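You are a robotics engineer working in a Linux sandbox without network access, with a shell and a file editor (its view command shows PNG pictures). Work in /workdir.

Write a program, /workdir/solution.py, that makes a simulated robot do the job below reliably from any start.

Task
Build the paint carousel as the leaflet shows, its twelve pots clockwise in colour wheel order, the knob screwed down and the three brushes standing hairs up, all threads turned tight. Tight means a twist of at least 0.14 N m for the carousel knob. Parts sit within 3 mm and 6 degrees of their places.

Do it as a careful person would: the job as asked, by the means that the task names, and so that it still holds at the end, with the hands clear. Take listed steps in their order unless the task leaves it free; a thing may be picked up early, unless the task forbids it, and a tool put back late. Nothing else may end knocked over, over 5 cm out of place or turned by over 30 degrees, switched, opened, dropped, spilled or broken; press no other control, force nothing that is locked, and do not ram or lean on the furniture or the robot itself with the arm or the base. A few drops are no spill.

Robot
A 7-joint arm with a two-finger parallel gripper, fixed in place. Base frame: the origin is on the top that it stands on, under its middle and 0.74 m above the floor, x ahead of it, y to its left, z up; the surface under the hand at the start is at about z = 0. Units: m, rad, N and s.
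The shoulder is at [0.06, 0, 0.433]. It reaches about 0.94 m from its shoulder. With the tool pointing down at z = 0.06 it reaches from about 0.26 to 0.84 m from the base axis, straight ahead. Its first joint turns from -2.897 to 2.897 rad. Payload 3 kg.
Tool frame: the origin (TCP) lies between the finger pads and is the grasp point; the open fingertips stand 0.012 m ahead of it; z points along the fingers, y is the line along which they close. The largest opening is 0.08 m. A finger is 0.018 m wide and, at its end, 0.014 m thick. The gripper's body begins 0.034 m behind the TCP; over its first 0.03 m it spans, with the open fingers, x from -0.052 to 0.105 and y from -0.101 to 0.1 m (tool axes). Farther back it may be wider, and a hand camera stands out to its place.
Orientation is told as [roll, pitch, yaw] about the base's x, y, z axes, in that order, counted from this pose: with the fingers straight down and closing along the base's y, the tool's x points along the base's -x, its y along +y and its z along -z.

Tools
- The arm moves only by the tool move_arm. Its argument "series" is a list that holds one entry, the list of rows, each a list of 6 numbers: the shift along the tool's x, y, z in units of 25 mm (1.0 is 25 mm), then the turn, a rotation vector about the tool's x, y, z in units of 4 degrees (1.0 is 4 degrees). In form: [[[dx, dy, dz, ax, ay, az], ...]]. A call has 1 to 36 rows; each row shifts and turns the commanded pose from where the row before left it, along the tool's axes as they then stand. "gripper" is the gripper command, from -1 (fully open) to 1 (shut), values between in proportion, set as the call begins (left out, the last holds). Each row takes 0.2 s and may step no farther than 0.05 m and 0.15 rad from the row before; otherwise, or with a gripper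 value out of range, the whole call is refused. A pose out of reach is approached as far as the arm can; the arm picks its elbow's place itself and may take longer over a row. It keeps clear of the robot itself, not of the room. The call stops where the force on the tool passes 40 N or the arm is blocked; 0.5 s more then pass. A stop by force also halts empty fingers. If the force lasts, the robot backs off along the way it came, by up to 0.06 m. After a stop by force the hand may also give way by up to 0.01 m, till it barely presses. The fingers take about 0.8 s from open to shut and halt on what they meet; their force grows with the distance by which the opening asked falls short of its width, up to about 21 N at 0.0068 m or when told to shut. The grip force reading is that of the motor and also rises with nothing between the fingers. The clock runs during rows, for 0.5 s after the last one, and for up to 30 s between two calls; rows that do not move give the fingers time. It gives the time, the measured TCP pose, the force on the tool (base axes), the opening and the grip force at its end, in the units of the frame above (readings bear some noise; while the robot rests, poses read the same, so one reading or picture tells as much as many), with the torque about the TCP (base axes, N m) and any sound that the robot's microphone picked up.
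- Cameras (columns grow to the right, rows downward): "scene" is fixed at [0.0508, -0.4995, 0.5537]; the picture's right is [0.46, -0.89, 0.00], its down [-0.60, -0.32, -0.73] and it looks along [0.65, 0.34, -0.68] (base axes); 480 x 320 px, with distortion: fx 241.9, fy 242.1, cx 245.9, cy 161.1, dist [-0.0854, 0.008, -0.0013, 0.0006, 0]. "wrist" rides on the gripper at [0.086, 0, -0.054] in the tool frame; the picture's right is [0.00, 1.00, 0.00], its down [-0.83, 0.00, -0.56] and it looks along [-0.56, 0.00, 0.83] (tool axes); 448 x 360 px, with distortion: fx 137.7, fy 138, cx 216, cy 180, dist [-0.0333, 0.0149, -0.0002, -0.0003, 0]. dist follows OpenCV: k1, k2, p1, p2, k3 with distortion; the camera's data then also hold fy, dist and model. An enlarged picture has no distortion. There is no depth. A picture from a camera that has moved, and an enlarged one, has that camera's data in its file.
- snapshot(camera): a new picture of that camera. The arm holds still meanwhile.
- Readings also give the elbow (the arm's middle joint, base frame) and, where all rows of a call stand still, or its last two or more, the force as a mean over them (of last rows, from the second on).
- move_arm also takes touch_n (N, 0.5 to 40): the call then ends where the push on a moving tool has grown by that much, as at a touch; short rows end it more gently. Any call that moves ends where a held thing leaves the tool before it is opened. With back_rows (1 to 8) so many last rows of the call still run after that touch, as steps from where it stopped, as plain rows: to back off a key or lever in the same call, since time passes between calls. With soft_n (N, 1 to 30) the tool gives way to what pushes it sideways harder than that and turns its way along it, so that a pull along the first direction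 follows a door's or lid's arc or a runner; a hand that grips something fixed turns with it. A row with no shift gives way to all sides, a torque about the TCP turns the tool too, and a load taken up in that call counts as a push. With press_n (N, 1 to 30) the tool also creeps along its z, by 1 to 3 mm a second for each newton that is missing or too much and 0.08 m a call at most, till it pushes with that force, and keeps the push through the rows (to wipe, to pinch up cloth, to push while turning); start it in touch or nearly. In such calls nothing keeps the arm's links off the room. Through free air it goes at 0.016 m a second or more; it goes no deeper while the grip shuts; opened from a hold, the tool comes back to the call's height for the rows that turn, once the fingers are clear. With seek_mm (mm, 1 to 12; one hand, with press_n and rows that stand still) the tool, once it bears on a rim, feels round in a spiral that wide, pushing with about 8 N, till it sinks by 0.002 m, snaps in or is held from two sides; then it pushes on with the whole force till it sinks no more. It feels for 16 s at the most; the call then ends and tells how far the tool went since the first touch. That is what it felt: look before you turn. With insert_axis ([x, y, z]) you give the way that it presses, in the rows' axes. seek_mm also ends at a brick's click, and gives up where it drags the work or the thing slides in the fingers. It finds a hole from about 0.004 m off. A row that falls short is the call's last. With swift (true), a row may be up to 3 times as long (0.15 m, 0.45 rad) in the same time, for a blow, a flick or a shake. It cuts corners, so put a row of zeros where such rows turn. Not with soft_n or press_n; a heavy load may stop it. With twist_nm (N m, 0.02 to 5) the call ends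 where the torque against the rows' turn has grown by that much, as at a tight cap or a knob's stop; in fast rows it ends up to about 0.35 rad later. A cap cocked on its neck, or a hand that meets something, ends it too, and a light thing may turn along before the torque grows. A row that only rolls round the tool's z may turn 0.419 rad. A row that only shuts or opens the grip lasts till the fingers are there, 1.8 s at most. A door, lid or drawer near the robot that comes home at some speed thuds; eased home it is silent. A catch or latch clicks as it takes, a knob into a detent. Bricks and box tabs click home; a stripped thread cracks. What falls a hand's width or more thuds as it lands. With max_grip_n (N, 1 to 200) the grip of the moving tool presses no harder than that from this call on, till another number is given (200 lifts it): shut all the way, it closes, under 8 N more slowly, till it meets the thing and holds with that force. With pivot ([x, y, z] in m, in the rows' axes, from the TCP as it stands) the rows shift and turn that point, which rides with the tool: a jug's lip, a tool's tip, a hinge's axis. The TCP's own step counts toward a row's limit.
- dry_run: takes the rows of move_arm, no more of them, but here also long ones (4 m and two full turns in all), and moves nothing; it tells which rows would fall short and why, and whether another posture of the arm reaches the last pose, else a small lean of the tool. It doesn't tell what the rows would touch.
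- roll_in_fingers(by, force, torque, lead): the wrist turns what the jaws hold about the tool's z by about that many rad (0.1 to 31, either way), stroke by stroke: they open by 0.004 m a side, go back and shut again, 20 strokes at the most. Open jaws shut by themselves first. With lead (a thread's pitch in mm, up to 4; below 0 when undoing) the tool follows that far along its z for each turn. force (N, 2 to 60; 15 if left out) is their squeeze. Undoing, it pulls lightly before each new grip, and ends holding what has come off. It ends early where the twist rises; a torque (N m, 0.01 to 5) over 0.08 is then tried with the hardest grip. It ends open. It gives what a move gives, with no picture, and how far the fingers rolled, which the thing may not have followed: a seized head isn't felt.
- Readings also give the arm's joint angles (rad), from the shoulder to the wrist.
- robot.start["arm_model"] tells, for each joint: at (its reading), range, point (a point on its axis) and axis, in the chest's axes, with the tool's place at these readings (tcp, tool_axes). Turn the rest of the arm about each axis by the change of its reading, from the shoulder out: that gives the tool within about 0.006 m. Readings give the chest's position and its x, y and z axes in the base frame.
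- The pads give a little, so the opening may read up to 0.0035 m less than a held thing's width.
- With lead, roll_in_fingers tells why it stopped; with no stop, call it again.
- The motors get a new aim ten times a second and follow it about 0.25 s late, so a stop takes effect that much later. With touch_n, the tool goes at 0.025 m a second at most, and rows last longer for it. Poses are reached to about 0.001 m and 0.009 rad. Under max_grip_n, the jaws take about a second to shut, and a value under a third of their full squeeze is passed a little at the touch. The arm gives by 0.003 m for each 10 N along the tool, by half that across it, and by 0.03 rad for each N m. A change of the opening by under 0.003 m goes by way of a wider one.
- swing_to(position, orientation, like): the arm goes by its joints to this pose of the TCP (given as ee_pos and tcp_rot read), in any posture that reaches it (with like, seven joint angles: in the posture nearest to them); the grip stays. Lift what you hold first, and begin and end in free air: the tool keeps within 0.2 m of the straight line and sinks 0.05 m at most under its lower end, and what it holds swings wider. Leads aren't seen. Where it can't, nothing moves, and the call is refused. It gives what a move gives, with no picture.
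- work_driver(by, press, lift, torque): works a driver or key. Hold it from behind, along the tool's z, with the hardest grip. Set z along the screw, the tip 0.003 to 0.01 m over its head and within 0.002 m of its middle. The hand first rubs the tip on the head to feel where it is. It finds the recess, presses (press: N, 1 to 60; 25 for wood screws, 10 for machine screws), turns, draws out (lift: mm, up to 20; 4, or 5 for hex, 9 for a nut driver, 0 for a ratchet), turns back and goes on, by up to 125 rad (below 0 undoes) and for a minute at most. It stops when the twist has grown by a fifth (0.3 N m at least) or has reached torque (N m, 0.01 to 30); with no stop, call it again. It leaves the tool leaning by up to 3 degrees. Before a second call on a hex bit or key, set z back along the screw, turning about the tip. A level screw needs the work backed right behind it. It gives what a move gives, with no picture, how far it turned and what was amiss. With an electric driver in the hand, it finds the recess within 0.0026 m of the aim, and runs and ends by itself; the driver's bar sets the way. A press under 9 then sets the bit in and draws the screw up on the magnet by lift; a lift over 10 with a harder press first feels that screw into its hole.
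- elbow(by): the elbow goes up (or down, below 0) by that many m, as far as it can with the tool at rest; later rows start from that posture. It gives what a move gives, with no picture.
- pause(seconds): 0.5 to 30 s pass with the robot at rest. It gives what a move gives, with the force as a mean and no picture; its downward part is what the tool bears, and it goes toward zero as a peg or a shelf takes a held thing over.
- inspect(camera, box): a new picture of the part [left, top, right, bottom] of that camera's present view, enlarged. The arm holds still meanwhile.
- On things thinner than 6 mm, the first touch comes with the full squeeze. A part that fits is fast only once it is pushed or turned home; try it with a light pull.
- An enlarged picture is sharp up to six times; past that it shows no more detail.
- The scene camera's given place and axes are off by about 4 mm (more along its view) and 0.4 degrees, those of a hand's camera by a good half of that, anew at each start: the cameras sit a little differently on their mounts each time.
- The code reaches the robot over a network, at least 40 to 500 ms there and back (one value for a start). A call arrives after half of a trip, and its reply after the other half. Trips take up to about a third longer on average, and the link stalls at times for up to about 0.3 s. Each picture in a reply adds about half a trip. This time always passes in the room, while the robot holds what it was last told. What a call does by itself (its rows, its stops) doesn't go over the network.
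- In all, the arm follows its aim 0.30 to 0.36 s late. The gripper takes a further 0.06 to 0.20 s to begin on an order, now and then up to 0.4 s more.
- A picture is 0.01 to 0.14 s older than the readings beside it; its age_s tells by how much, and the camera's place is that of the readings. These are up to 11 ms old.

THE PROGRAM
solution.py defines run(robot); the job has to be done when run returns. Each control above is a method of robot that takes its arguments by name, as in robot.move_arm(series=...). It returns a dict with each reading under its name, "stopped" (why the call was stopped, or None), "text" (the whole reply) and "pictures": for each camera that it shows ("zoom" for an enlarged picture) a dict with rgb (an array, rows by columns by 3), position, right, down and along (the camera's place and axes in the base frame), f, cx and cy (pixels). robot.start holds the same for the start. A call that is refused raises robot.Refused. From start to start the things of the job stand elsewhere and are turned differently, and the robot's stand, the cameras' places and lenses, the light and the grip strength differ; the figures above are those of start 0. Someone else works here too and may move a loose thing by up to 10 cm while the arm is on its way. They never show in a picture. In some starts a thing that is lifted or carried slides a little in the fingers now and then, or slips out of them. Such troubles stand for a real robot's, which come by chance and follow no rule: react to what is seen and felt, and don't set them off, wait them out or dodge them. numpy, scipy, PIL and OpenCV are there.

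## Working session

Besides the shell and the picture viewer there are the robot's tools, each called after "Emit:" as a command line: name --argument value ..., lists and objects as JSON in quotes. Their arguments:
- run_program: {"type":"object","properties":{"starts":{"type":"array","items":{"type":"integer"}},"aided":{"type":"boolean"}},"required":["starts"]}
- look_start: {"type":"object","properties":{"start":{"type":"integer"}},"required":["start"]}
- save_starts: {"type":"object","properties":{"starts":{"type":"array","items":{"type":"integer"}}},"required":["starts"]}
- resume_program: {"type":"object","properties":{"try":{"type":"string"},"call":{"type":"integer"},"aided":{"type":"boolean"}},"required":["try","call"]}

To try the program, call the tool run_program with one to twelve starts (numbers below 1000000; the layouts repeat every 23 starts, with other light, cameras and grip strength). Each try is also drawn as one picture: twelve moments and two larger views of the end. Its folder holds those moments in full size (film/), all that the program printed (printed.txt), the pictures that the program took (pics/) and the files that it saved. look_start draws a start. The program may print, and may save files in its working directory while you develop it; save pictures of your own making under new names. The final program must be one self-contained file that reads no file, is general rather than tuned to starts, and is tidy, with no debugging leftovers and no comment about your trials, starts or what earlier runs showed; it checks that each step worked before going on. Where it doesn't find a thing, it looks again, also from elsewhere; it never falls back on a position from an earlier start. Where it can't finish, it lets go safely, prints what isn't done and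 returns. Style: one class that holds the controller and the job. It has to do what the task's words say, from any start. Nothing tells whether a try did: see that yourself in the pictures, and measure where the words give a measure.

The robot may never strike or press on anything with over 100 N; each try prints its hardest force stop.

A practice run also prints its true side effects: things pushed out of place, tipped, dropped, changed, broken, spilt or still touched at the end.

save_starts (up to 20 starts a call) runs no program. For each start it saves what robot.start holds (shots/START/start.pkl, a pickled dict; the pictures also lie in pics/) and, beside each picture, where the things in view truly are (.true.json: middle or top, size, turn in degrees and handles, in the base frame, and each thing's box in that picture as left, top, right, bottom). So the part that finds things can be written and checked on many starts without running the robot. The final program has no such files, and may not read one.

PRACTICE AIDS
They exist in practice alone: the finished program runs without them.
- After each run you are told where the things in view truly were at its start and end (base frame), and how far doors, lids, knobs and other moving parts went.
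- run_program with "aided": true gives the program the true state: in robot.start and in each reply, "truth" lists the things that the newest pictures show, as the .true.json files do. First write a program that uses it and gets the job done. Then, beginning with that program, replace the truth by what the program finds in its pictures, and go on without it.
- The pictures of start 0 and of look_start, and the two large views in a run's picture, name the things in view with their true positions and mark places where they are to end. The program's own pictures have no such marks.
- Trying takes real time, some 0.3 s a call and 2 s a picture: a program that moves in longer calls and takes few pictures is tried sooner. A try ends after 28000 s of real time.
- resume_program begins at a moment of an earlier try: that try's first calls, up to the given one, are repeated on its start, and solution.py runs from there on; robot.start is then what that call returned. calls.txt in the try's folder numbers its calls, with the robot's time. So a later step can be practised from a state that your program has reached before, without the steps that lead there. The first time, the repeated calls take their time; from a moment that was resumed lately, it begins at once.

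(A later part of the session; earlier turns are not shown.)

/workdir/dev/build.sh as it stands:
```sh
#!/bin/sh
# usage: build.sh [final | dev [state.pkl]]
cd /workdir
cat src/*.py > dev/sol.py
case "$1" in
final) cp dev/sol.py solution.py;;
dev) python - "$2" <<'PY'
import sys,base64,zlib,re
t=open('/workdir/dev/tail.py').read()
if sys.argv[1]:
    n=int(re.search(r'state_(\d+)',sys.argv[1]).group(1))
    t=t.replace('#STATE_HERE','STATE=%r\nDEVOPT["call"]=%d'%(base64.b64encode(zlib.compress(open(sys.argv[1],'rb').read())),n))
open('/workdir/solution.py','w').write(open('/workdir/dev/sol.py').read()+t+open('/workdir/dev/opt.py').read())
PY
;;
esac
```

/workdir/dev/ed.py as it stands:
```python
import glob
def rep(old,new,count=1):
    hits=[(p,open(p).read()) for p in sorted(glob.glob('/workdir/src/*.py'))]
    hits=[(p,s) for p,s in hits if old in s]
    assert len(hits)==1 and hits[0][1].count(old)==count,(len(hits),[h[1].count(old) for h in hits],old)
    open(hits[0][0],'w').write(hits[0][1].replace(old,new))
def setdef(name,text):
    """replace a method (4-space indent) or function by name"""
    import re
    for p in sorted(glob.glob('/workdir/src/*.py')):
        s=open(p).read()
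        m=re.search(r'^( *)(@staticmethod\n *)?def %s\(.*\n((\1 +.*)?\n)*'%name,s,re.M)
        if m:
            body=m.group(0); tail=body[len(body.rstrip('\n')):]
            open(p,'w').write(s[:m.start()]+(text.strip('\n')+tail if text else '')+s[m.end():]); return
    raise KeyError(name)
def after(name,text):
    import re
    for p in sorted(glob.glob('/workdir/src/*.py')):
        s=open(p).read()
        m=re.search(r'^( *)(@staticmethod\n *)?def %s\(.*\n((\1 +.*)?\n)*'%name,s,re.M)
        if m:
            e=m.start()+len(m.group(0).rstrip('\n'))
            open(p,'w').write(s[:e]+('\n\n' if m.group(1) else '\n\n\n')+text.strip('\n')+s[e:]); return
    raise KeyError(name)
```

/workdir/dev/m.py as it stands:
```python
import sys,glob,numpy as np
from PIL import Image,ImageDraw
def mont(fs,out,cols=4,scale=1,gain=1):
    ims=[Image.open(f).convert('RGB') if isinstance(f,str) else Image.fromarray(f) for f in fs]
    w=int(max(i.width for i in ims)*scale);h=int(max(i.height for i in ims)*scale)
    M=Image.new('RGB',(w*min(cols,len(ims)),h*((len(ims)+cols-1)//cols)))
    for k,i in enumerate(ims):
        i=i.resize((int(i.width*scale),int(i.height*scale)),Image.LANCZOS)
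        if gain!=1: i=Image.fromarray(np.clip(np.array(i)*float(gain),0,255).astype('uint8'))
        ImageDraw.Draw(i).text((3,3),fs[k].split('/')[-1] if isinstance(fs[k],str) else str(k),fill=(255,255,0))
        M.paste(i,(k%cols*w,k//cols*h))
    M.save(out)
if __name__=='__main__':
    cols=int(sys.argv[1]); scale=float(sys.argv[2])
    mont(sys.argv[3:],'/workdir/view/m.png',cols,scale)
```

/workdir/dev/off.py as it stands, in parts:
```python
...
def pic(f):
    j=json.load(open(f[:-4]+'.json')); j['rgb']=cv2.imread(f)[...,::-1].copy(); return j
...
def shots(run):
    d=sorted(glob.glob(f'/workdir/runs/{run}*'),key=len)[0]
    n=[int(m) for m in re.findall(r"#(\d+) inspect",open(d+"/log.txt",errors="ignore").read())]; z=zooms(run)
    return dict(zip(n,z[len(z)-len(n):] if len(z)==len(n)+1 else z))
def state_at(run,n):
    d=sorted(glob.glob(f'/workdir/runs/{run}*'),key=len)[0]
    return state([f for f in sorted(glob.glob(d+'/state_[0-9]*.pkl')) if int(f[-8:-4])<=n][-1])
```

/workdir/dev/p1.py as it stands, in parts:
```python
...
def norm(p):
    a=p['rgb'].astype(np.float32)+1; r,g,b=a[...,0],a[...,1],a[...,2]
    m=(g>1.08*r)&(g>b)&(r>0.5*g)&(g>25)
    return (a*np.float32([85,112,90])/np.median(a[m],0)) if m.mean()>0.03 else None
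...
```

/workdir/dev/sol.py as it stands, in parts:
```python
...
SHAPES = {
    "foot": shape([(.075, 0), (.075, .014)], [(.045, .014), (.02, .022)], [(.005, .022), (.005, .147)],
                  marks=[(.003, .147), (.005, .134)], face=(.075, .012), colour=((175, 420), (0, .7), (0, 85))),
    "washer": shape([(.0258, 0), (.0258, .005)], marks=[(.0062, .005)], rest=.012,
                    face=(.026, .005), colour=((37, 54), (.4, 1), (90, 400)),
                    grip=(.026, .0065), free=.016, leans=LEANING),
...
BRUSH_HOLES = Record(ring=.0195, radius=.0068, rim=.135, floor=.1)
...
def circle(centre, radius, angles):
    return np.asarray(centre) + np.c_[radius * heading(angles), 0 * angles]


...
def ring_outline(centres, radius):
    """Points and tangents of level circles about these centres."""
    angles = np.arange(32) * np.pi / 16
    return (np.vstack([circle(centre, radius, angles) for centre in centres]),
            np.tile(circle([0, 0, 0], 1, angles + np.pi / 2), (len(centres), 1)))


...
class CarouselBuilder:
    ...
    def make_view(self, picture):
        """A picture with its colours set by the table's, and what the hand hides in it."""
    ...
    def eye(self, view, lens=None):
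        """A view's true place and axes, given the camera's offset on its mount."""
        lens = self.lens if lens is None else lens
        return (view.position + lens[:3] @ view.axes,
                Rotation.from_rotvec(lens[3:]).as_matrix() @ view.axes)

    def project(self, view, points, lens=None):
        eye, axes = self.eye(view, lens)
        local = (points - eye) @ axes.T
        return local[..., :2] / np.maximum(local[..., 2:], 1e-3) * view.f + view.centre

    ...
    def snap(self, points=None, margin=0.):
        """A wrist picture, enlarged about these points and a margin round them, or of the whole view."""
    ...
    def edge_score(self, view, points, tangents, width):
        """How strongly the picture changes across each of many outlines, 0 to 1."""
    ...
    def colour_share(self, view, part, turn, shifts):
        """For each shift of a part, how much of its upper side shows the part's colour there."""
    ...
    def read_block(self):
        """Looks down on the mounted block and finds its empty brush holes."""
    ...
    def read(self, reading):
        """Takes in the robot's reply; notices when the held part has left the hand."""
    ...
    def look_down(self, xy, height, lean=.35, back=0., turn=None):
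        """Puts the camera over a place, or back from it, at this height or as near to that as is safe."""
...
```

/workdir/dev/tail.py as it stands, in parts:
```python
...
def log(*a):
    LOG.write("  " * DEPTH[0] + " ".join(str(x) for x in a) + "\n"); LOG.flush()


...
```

```bash
cd /workdir; tail -2 runs/039_start139/calls.txt; cat > solution.py <<'E'
def run(robot):
    for cam in ("scene","wrist"):
        r=robot.snapshot(camera=cam)
        t=r["truth"]
        for th in (t["things"] if isinstance(t,dict) else t):
            if "brush" in th["name"] or "knob" in th["name"] or "sleeve" in th["name"]: print(cam,{k:v for k,v in th.items() if k!="box"})
        if isinstance(t,dict): print({k:v for k,v in t.items() if k!="things"})
E
awk '/step brush 1/{p=1} p{print}' runs/039_start139/log.txt | grep -av "^ *fit \|inspect\|find_parts\|travel\|look_down" | cut -c1-200 | awk '/> insert/{p=1} p{print} /< sits/{p=0}'
```

```text
834 1792.2 s inspect
835 1793.9 s move_arm
      > insert plan([ 0.3581  0.4926  0.2208  4.1355 -0.7412] cost 0.00 z 0.100 tilt 0.00 n3/1) 0.1350 0.0055
        #746 move_arm t=1621 rows=4 {touch_n:4.0000} [0.3561, 0.4914, 0.2866] F [0.1, 0.0, -0.7] T [0.01, -0.01, -0.01] w 0.01 30.1  
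        #747 move_arm t=1622 rows=3 {touch_n:4.0000} [0.3575, 0.4931, 0.2788] F [-0.4, -0.5, 0.3] T [0.0, 0.0, -0.01] w 0.01 30.0  
        > measure_hold
        < measure_hold False hold([0.0002 0.     0.1208] -0.743) TRUE [] 
        #749 move_arm t=1627 rows=16 {touch_n:4.0000} [0.3598, 0.4924, 0.2494] F [-0.3, 0.5, 0.3] T [-0.01, 0.0, -0.04] w 0.01 29.9  
      > lower 0.1000 True
        #750 move_arm t=1629 rows=6 {touch_n:6.0000} [0.3584, 0.4924, 0.2253] F [-1.0, -0.1, -0.5] T [0.01, 0.03, 0.0] w 0.01 29.9  
        #751 move_arm t=1632 rows=8 {touch_n:3.0000} [0.3598, 0.4925, 0.2216] F [0.4, 0.2, 0.7] T [0.0, 0.03, -0.02] w 0.01 30.2 STOP stopped in row 7: the force on the tool changed by as much a {'sto
        #752 move_arm t=1633 rows=5 {touch_n:3.0000} [0.36, 0.4927, 0.2215] F [0.2, 0.8, 1.4] T [0.0, 0.0, -0.01] w 0.01 29.5 STOP stopped in row 3: the force on the tool changed by as much a {'stoppe
      > release plan([ 0.3581  0.4926  0.2208  4.1355 -0.7412] cost 0.00 z 0.100 tilt 0.00 n3/1) 0.1000 mounted
        #753 move_arm t=1635 rows=3 {gripper:0.3400} [0.3608, 0.4922, 0.2216] F [-0.1, 0.13, 0.17] T [0.0, 0.03, -0.01] w 0.0263 0.1  
        #754 move_arm t=1637 rows=4 {} [0.3603, 0.4927, 0.2328] F [0.5, -0.5, 0.1] T [0.01, 0.0, 0.0] w 0.0263 0.1  
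        #755 move_arm t=1639 rows=5 {} [0.3593, 0.4931, 0.3098] F [-0.2, -0.5, 0.2] T [0.01, 0.04, 0.0] w 0.0263 0.0  
      > sits brush 1 [0.3583 0.4928] 0.1000
            #756 move_arm t=1642 rows=8 {} [0.3788, 0.5181, 0.3496] F [-0.2, -0.8, 0.0] T [0.02, 0.04, -0.01] w 0.0263 0.1  
            > swing [0.3798 0.5191 0.3492 4.0265 0.    ] [ 1.0186  0.2667 -0.      1.9354 -0.0001  0.9395 -3.0078]
              #757 swing_to t=1644 rows=  [0.3792, 0.519, 0.3486] F [0.7, -0.3, 0.7] T [-0.01, 0.01, 0.0] w 0.0263 0.1  
              #758 pause t=1645 rows= {seconds:0.5000} [0.3793, 0.5189, 0.3484] F [-0.25, -0.02, 0.08] T [0.01, 0.01, 0.0] w 0.0263 0.0  
            < swing True  
        > locate [view] [brush 1] 0.0160 True
        < locate brush 1@[0.3579 0.4919] z0.1042 t0.03 f0.83 s0.82  TRUE [] 
        > is_overturned view brush 1@[0.3579 0.4919] z0.1042 t0.03 f0.83 s0.82
        < is_overturned False  
      < sits True  
      > insert plan([ 0.3292  0.5088  0.2214 -0.244  -0.2676] cost 0.22 z 0.100 tilt 0.00 n3/1) 0.1350 0.0055
        #784 move_arm t=1697 rows=4 {touch_n:4.0000} [0.3289, 0.5083, 0.2868] F [-0.2, 0.2, -0.7] T [-0.01, -0.01, -0.01] w 0.0103 30.5  
        #785 move_arm t=1699 rows=3 {touch_n:4.0000} [0.3294, 0.5091, 0.2817] F [-0.5, -1.1, -0.2] T [0.02, 0.02, -0.02] w 0.0103 29.7  
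        > measure_hold
        < measure_hold False hold([-0.0001  0.      0.1222] -0.259) TRUE [] 
        #787 move_arm t=1704 rows=17 {touch_n:4.0000} [0.3309, 0.5089, 0.2504] F [-0.6, -0.9, 0.1] T [0.02, 0.03, -0.02] w 0.0103 30.1  
      > lower 0.1000 True
        #788 move_arm t=1706 rows=6 {touch_n:6.0000} [0.33, 0.5091, 0.2259] F [-0.1, -0.5, -0.1] T [0.01, 0.0, -0.04] w 0.0103 29.8  
        #789 move_arm t=1708 rows=7 {touch_n:3.0000} [0.3302, 0.5089, 0.2226] F [0.0, 0.1, 1.0] T [-0.03, -0.06, 0.01] w 0.0103 29.9 STOP stopped in row 5: the force on the tool changed by as much a {
      > release plan([ 0.3292  0.5088  0.2214 -0.244  -0.2676] cost 0.22 z 0.100 tilt 0.00 n3/1) 0.1000 mounted
        #790 move_arm t=1710 rows=3 {gripper:0.3400} [0.3302, 0.5089, 0.2225] F [0.21, 0.0, 0.29] T [-0.04, 0.01, -0.01] w 0.0262 0.1  
        #791 move_arm t=1712 rows=4 {} [0.3299, 0.509, 0.2333] F [-0.9, -0.2, 0.1] T [0.03, 0.0, 0.02] w 0.0262 0.1  
        #792 move_arm t=1714 rows=5 {} [0.3296, 0.508, 0.3103] F [-0.1, 0.2, -0.3] T [-0.03, -0.02, -0.01] w 0.0262 0.0  
      > sits brush 2 [0.3293 0.5088] 0.1000
            #793 move_arm t=1716 rows=4 {} [0.2964, 0.5134, 0.3504] F [0.1, -1.1, -0.2] T [-0.02, 0.0, -0.01] w 0.0262 0.0  
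            > swing [ 0.2957  0.5144  0.3492 -0.166   0.    ] [ 1.1409  0.1454 -0.      2.1065 -0.0001  0.8898  1.3071]
              #794 swing_to t=1718 rows=  [0.2955, 0.514, 0.3491] F [-1.0, 0.2, -0.9] T [-0.02, 0.02, -0.02] w 0.0262 0.0  
              #795 pause t=1719 rows= {seconds:0.5000} [0.2955, 0.514, 0.349] F [-0.06, -0.12, -0.18] T [-0.02, -0.01, -0.04] w 0.0262 0.1  
            < swing True  
        > locate [view] [brush 2] 0.0160 True
        < locate brush 2@[0.32   0.5104] z0.1000 t0.18 f-0.19 s0.51  TRUE [] 
        > is_overturned view brush 2@[0.32   0.5104] z0.1000 t0.18 f-0.19 s0.51
        < is_overturned False  
      < sits True  
      > insert plan([ 0.3295  0.4748  0.2196  0.9444 -0.5095] cost 1.38 z 0.100 tilt 0.00 n3/1) 0.1350 0.0055
        #820 move_arm t=1768 rows=4 {touch_n:4.0000} [0.3295, 0.4735, 0.2852] F [-0.8, 0.0, 0.5] T [-0.01, 0.01, -0.02] w 0.0098 29.7  
        #821 move_arm t=1769 rows=3 {touch_n:4.0000} [0.3301, 0.4746, 0.2788] F [0.2, -0.3, -0.2] T [0.04, 0.02, 0.03] w 0.0098 29.8  
        > measure_hold
        < measure_hold False hold([-0.0003 -0.      0.1194] -0.512) TRUE [] 
        #823 move_arm t=1774 rows=17 {touch_n:4.0000} [0.3293, 0.475, 0.2476] F [1.2, -0.8, 0.2] T [-0.06, -0.02, -0.02] w 0.0098 30.3  
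      > lower 0.1000 True
        #824 move_arm t=1776 rows=6 {touch_n:6.0000} [0.3279, 0.4734, 0.2239] F [-0.3, -0.1, -1.1] T [-0.01, 0.05, -0.01] w 0.0098 29.8  
        #825 move_arm t=1778 rows=8 {touch_n:3.0000} [0.3287, 0.4743, 0.2226] F [0.0, -0.7, -0.1] T [0.04, 0.0, 0.02] w 0.0098 29.7 STOP stopped in row 3: the force on the tool changed by as much a {'
        #826 move_arm t=1780 rows=7 {touch_n:3.0000} [0.3286, 0.4744, 0.2225] F [1.1, -0.1, 0.9] T [0.02, 0.0, -0.01] w 0.0098 30.2 STOP stopped in row 3: the force on the tool changed by as much a {'
      > release plan([ 0.3295  0.4748  0.2196  0.9444 -0.5095] cost 1.38 z 0.100 tilt 0.00 n3/1) 0.1000 mounted
        #827 move_arm t=1781 rows=3 {gripper:0.3400} [0.3291, 0.4748, 0.2224] F [0.24, 0.07, 0.07] T [0.05, 0.01, -0.03] w 0.0267 0.0  
        #828 move_arm t=1783 rows=4 {} [0.3288, 0.4741, 0.2352] F [0.5, 1.4, -0.3] T [-0.01, -0.01, 0.01] w 0.0267 0.0  
        #829 move_arm t=1785 rows=4 {} [0.3279, 0.4756, 0.3066] F [0.9, -0.5, 0.2] T [0.0, -0.04, -0.02] w 0.0267 0.1  
      > sits brush 3 [0.3297 0.475 ] 0.1000
            #830 move_arm t=1787 rows=6 {} [0.3124, 0.4438, 0.3494] F [-0.7, 0.0, -0.8] T [0.03, -0.02, 0.02] w 0.0267 0.1  
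        > locate [view] [brush 3] 0.0160 True
        < locate brush 3@[0.3304 0.4776] z0.1073 t0.00 f0.13 s0.85  TRUE [] 
        > is_overturned view brush 3@[0.3304 0.4776] z0.1073 t0.00 f0.13 s0.85
        < is_overturned False  
      < sits True  
```

```bash
cd /workdir; cat > solution.py <<'E'
def run(robot):
    for cam in ("scene","wrist"):
        r=robot.snapshot(camera=cam)
        t=r["truth"]
        for th in (t["things"] if isinstance(t,dict) else t):
            if "brush" in th["name"] or "knob" in th["name"] or "sleeve" in th["name"]: print(cam,{k:v for k,v in th.items() if k!="box"})
        if isinstance(t,dict): print({k:v for k,v in t.items() if k!="things"})
E
```

```text
(no output)
```

Emit:
resume_program --try "039_start139" --call 835 --aided true

```text
start 139: the program ran to its end; ended at 1795 s after 2 calls; force stops 0; side effects: none; picture: runs/042_start139/film.png
truly, at the start (base frame, m): carousel foot middle [0.34, 0.492, 0.074], turned -4.0 degrees; bronze washer middle [0.21, 0.558, 0.014], turned -92.0 degrees; pot turntable middle [0.257, 0.755, 0.024], turned 103.0 degrees; red paint pot middle [0.516, -0.036, 0.023], turned 104.0 degrees; coral paint pot middle [0.582, 0.071, 0.023], turned 12.0 degrees; orange paint pot middle [0.314, 0.347, 0.023], turned -114.0 degrees; amber paint pot middle [0.353, 0.237, 0.023], turned 22.0 degrees; yellow paint pot middle [0.203, 0.152, 0.023], turned 98.0 degrees; lime paint pot middle [0.372, 0.157, 0.023], turned 153.0 degrees; green paint pot middle [0.259, 0.27, 0.023], turned 176.0 degrees; teal paint pot middle [0.335, -0.017, 0.023], turned -42.0 degrees; blue paint pot middle [0.383, -0.096, 0.023], turned 179.0 degrees; indigo paint pot middle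 [0.428, 0.237, 0.023], turned -67.0 degrees; violet paint pot middle [0.398, -0.004, 0.023], turned -158.0 degrees; magenta paint pot middle [0.251, -0.023, 0.023], turned -18.0 degrees; spacer sleeve middle [0.175, 0.483, 0.01], turned 82.0 degrees
truly, at the end (base frame, m): pot turntable middle [0.34, 0.492, 0.051], turned -26.0 degrees; red paint pot middle [0.431, 0.45, 0.054], turned 129.0 degrees; coral paint pot middle [0.396, 0.411, 0.054], turned -61.0 degrees; orange paint pot middle [0.348, 0.393, 0.054], turned -150.0 degrees; amber paint pot middle [0.298, 0.403, 0.054], turned 12.0 degrees; yellow paint pot middle [0.256, 0.436, 0.054], turned -125.0 degrees; lime paint pot middle [0.24, 0.485, 0.054], turned -164.0 degrees; green paint pot middle [0.249, 0.536, 0.054], turned -167.0 degrees; teal paint pot middle [0.283, 0.576, 0.054], turned 11.0 degrees; blue paint pot middle [0.333, 0.592, 0.054], turned -129.0 degrees; indigo paint pot middle [0.383, 0.582, 0.054], turned -54.0 degrees; violet paint pot middle [0.422, 0.549, 0.054], turned -135.0 degrees; magenta paint pot middle [0.439, 0.501, 0.054], turned 107.0 degrees; brush block middle [0.339, 0.492, 0.115], turned -1.0 degrees; stencil brush middle [0.331, 0.478, 0.176], turned -147.0 degrees; stencil brush middle [0.331, 0.509, 0.176], turned 121.0 degrees
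scene {'name': 'spacer sleeve', 'centre': [0.34, 0.492, 0.085], 'size': [0.024, 0.024, 0.02], 'yaw': 0.0, 'tilt': 0, 'foot_top_z': [0.075, 0.095]}
wrist {'name': 'brush block', 'centre': [0.339, 0.492, 0.115], 'size': [0.058, 0.058, 0.04], 'yaw': -1.0, 'tilt': 0, 'foot_top_z': [0.095, 0.135]}
wrist {'name': 'stencil brush', 'centre': [0.331, 0.478, 0.176], 'size': [0.012, 0.012, 0.15], 'yaw': -147.0, 'tilt': 4, 'foot_top_z': [0.101, 0.251]}
wrist {'name': 'stencil brush', 'centre': [0.331, 0.509, 0.176], 'size': [0.012, 0.012, 0.15], 'yaw': 121.0, 'tilt': 0, 'foot_top_z': [0.101, 0.251]}
```

```bash
cd /workdir; sh dev/build.sh dev; ls runs | tail -3; ls runs/042_start139/pics; cd dev; python - <<'E'
from off import *
import re
fs=[]
for run in ('039_start139','041_start135','039_start133','039_start126'):
    s=shots(run); k=sorted(s); fs+= [s[k[-1]]]
    L=open('/workdir/runs/'+run+'/log.txt',errors='ignore').read()
    m=list(re.finditer(r'> read_block.*?#(\d+) inspect',L,re.S))[-1]; fs.append(s[int(m.group(1))])
mont(fs,'/workdir/view/m.png',4,1)
E
```

```text
040_start135
041_start135
042_start139
904_scene.json
904_scene.png
905_wrist.json
905_wrist.png
```

View /workdir/view/m.png

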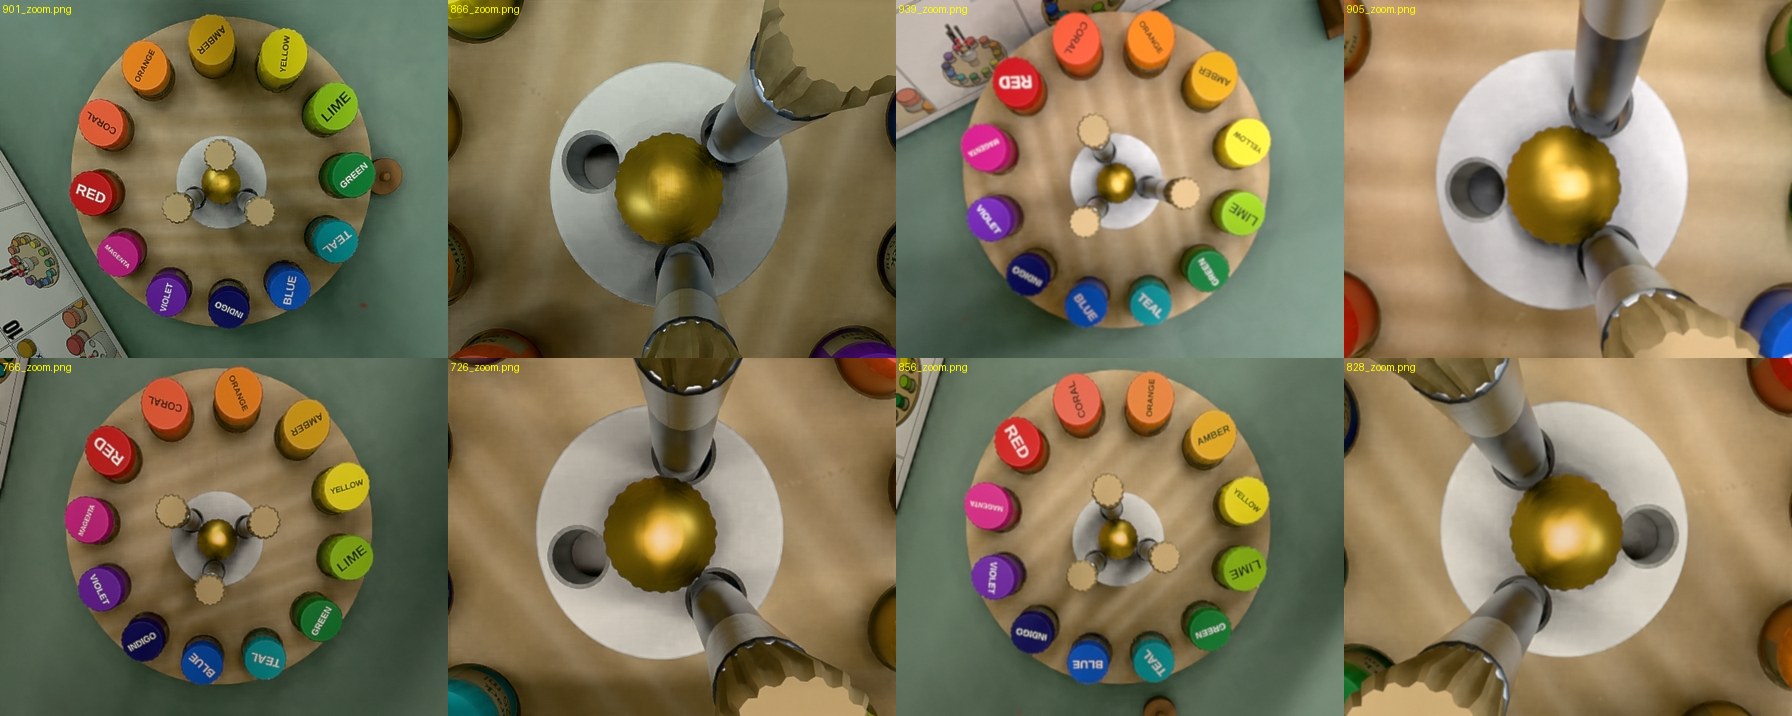

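```bash
cd /workdir/dev; python - <<'E'
from ed import *
after('read_block','''
    def brush_tops(self):
        """Looks down on the mounted brushes: how far the top of each is off its hole, or None if it does not show."""
        form, top = SHAPES["brush"], BRUSH_HOLES.floor + SHAPES["brush"].height
        self.look_down(self.foot.xy, .43)
        view = self.snap(np.r_[self.foot.xy, top], .04)
        points, tangents = ring_outline([[0, 0, top]], form.face[0])
        offsets = []
        for brush in self.brushes:
            shifts = np.mgrid[-.012:.0121:.0005, -.012:.0121:.0005, :1].reshape(3, -1).T + np.r_[brush.xy, 0]
            scores = (self.edge_score(view, points + shifts[:, None], tangents, .0006)
                      * self.colour_share(view, brush, np.eye(3), shifts + [0, 0, BRUSH_HOLES.floor]))
            offsets.append(shifts[np.argmax(scores), :2] - brush.xy if scores.max() > .2 else None)
            print('  %.2f'%scores.max(),end='')
        return offsets
''')
E
sh build.sh; cat > a49.py <<'E'
from off import *
import re,os
ims=[]
for d in sorted(glob.glob('/workdir/runs/03[89]_start*'))+['/workdir/runs/041_start135']:
    run=os.path.basename(d); L=open(d+'/log.txt',errors='ignore').read()
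    if 'built' not in open(d+'/printed.txt').read(): continue
    s=shots(run); n=max(s); c=state_at(run,n); c.opening=.0264
    for m in re.finditer(r'> sits (brush \d) \[([^\]]*)\] 0.1000',L):
        b=c.parts[m.group(1)]; b.xy=np.array(m.group(2).split(),float); b.z=.1; b.tilt=0.
    v=c.make_view(pic(s[n])); c.look_down=lambda *a:None; c.snap=lambda *a:v
    o=c.brush_tops(); print(' ',run,[None if x is None else (np.round(x*1e3,1).tolist(),round(float(np.linalg.norm(x)*1e3),1)) for x in o])
    im=np.clip(v.rgb,0,255).astype('uint8'); im=cv2.resize(im,None,fx=2,fy=2,interpolation=cv2.INTER_CUBIC)
    for b,x in zip(c.brushes,o):
        if x is not None:
            for p in c.project(v,ring_outline([[*(b.xy+x),.25]],.006)[0])*2+.5: cv2.circle(im,tuple(int(q) for q in p),1,(255,0,255),-1)
    cx,cy=(c.project(v,np.r_[c.foot.xy,.25])*2).astype(int); ims.append(im[cy-140:cy+140,cx-140:cx+140])
ims+= [0*ims[0]]*(-len(ims)%7)
cv2.imwrite('/workdir/view/m.png',np.vstack([np.hstack(ims[k:k+7]) for k in range(0,len(ims),7)])[...,::-1])
E
python a49.py
```

```text
  0.66  0.73  0.56  038_start117 [([-0.5, 1.0], 1.1), ([-1.0, 0.5], 1.1), ([-0.5, -1.0], 1.1)]
  0.64  0.64  0.71  038_start118 [([0.0, 0.5], 0.5), ([0.0, -1.0], 1.0), ([0.0, -1.5], 1.5)]
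  0.65  0.68  0.79  038_start119 [([2.0, 0.5], 2.1), ([0.5, -0.5], 0.7), ([-1.0, 0.5], 1.1)]
  0.68  0.70  0.68  038_start121 [([3.5, 1.5], 3.8), ([0.0, 0.0], 0.0), ([0.5, -1.0], 1.1)]
  0.74  0.65  0.65  038_start123 [([1.0, -1.5], 1.8), ([-1.0, -3.0], 3.2), ([0.5, -1.0], 1.1)]
  0.69  0.76  0.84  038_start125 [([0.0, 2.0], 2.0), ([1.5, 0.5], 1.6), ([0.0, 1.0], 1.0)]
  0.58  0.75  0.59  038_start128 [([0.0, 1.5], 1.5), ([1.0, 0.0], 1.0), ([0.0, -1.5], 1.5)]
  0.75  0.72  0.65  038_start130 [([1.5, 3.0], 3.4), ([-0.5, -0.5], 0.7), ([0.0, 0.0], 0.0)]
  0.74  0.69  0.81  038_start131 [([1.5, 1.0], 1.8), ([-0.5, 2.5], 2.5), ([-1.5, -1.5], 2.1)]
  0.76  0.79  0.74  039_start120 [([-3.0, 1.0], 3.2), ([-1.5, -1.5], 2.1), ([2.0, 1.0], 2.2)]
  0.70  0.64  0.71  039_start121 [([0.5, 0.5], 0.7), ([-1.0, 0.0], 1.0), ([-1.5, -1.5], 2.1)]
  0.66  0.70  0.69  039_start124 [([-1.5, 0.0], 1.5), ([-2.0, 0.5], 2.1), ([1.0, -1.0], 1.4)]
  0.64  0.78  0.63  039_start126 [([0.5, -2.5], 2.5), ([-3.0, 0.5], 3.0), ([0.0, 1.5], 1.5)]
  0.70  0.65  0.75  039_start131 [([0.0, 1.0], 1.0), ([1.0, 1.5], 1.8), ([-1.0, 0.0], 1.0)]
  0.73  0.71  0.82  039_start133 [([0.0, 3.5], 3.5), ([2.0, 1.0], 2.2), ([-0.5, -2.0], 2.1)]
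  0.69  0.62  0.67  039_start136 [([1.5, 1.5], 2.1), ([1.5, 1.0], 1.8), ([-0.5, 0.5], 0.7)]
  0.62  0.64  0.63  039_start137 [([-1.0, -1.0], 1.4), ([-1.0, -0.5], 1.1), ([-2.0, -0.5], 2.1)]
  0.70  0.79  0.76  039_start138 [([0.0, 1.0], 1.0), ([-0.5, -0.5], 0.7), ([1.5, 0.5], 1.6)]
  0.63  0.79  0.79  039_start139 [([-1.0, -1.5], 1.8), ([1.0, 0.0], 1.0), ([3.5, 7.0], 7.8)]
  0.73  0.50  0.59  039_start145 [([-1.0, -1.5], 1.8), ([0.0, -0.5], 0.5), ([0.0, 1.5], 1.5)]
  0.79  0.68  0.58  041_start135 [([0.5, -1.0], 1.1), ([6.5, -3.0], 7.2), ([0.5, -0.5], 0.7)]
```

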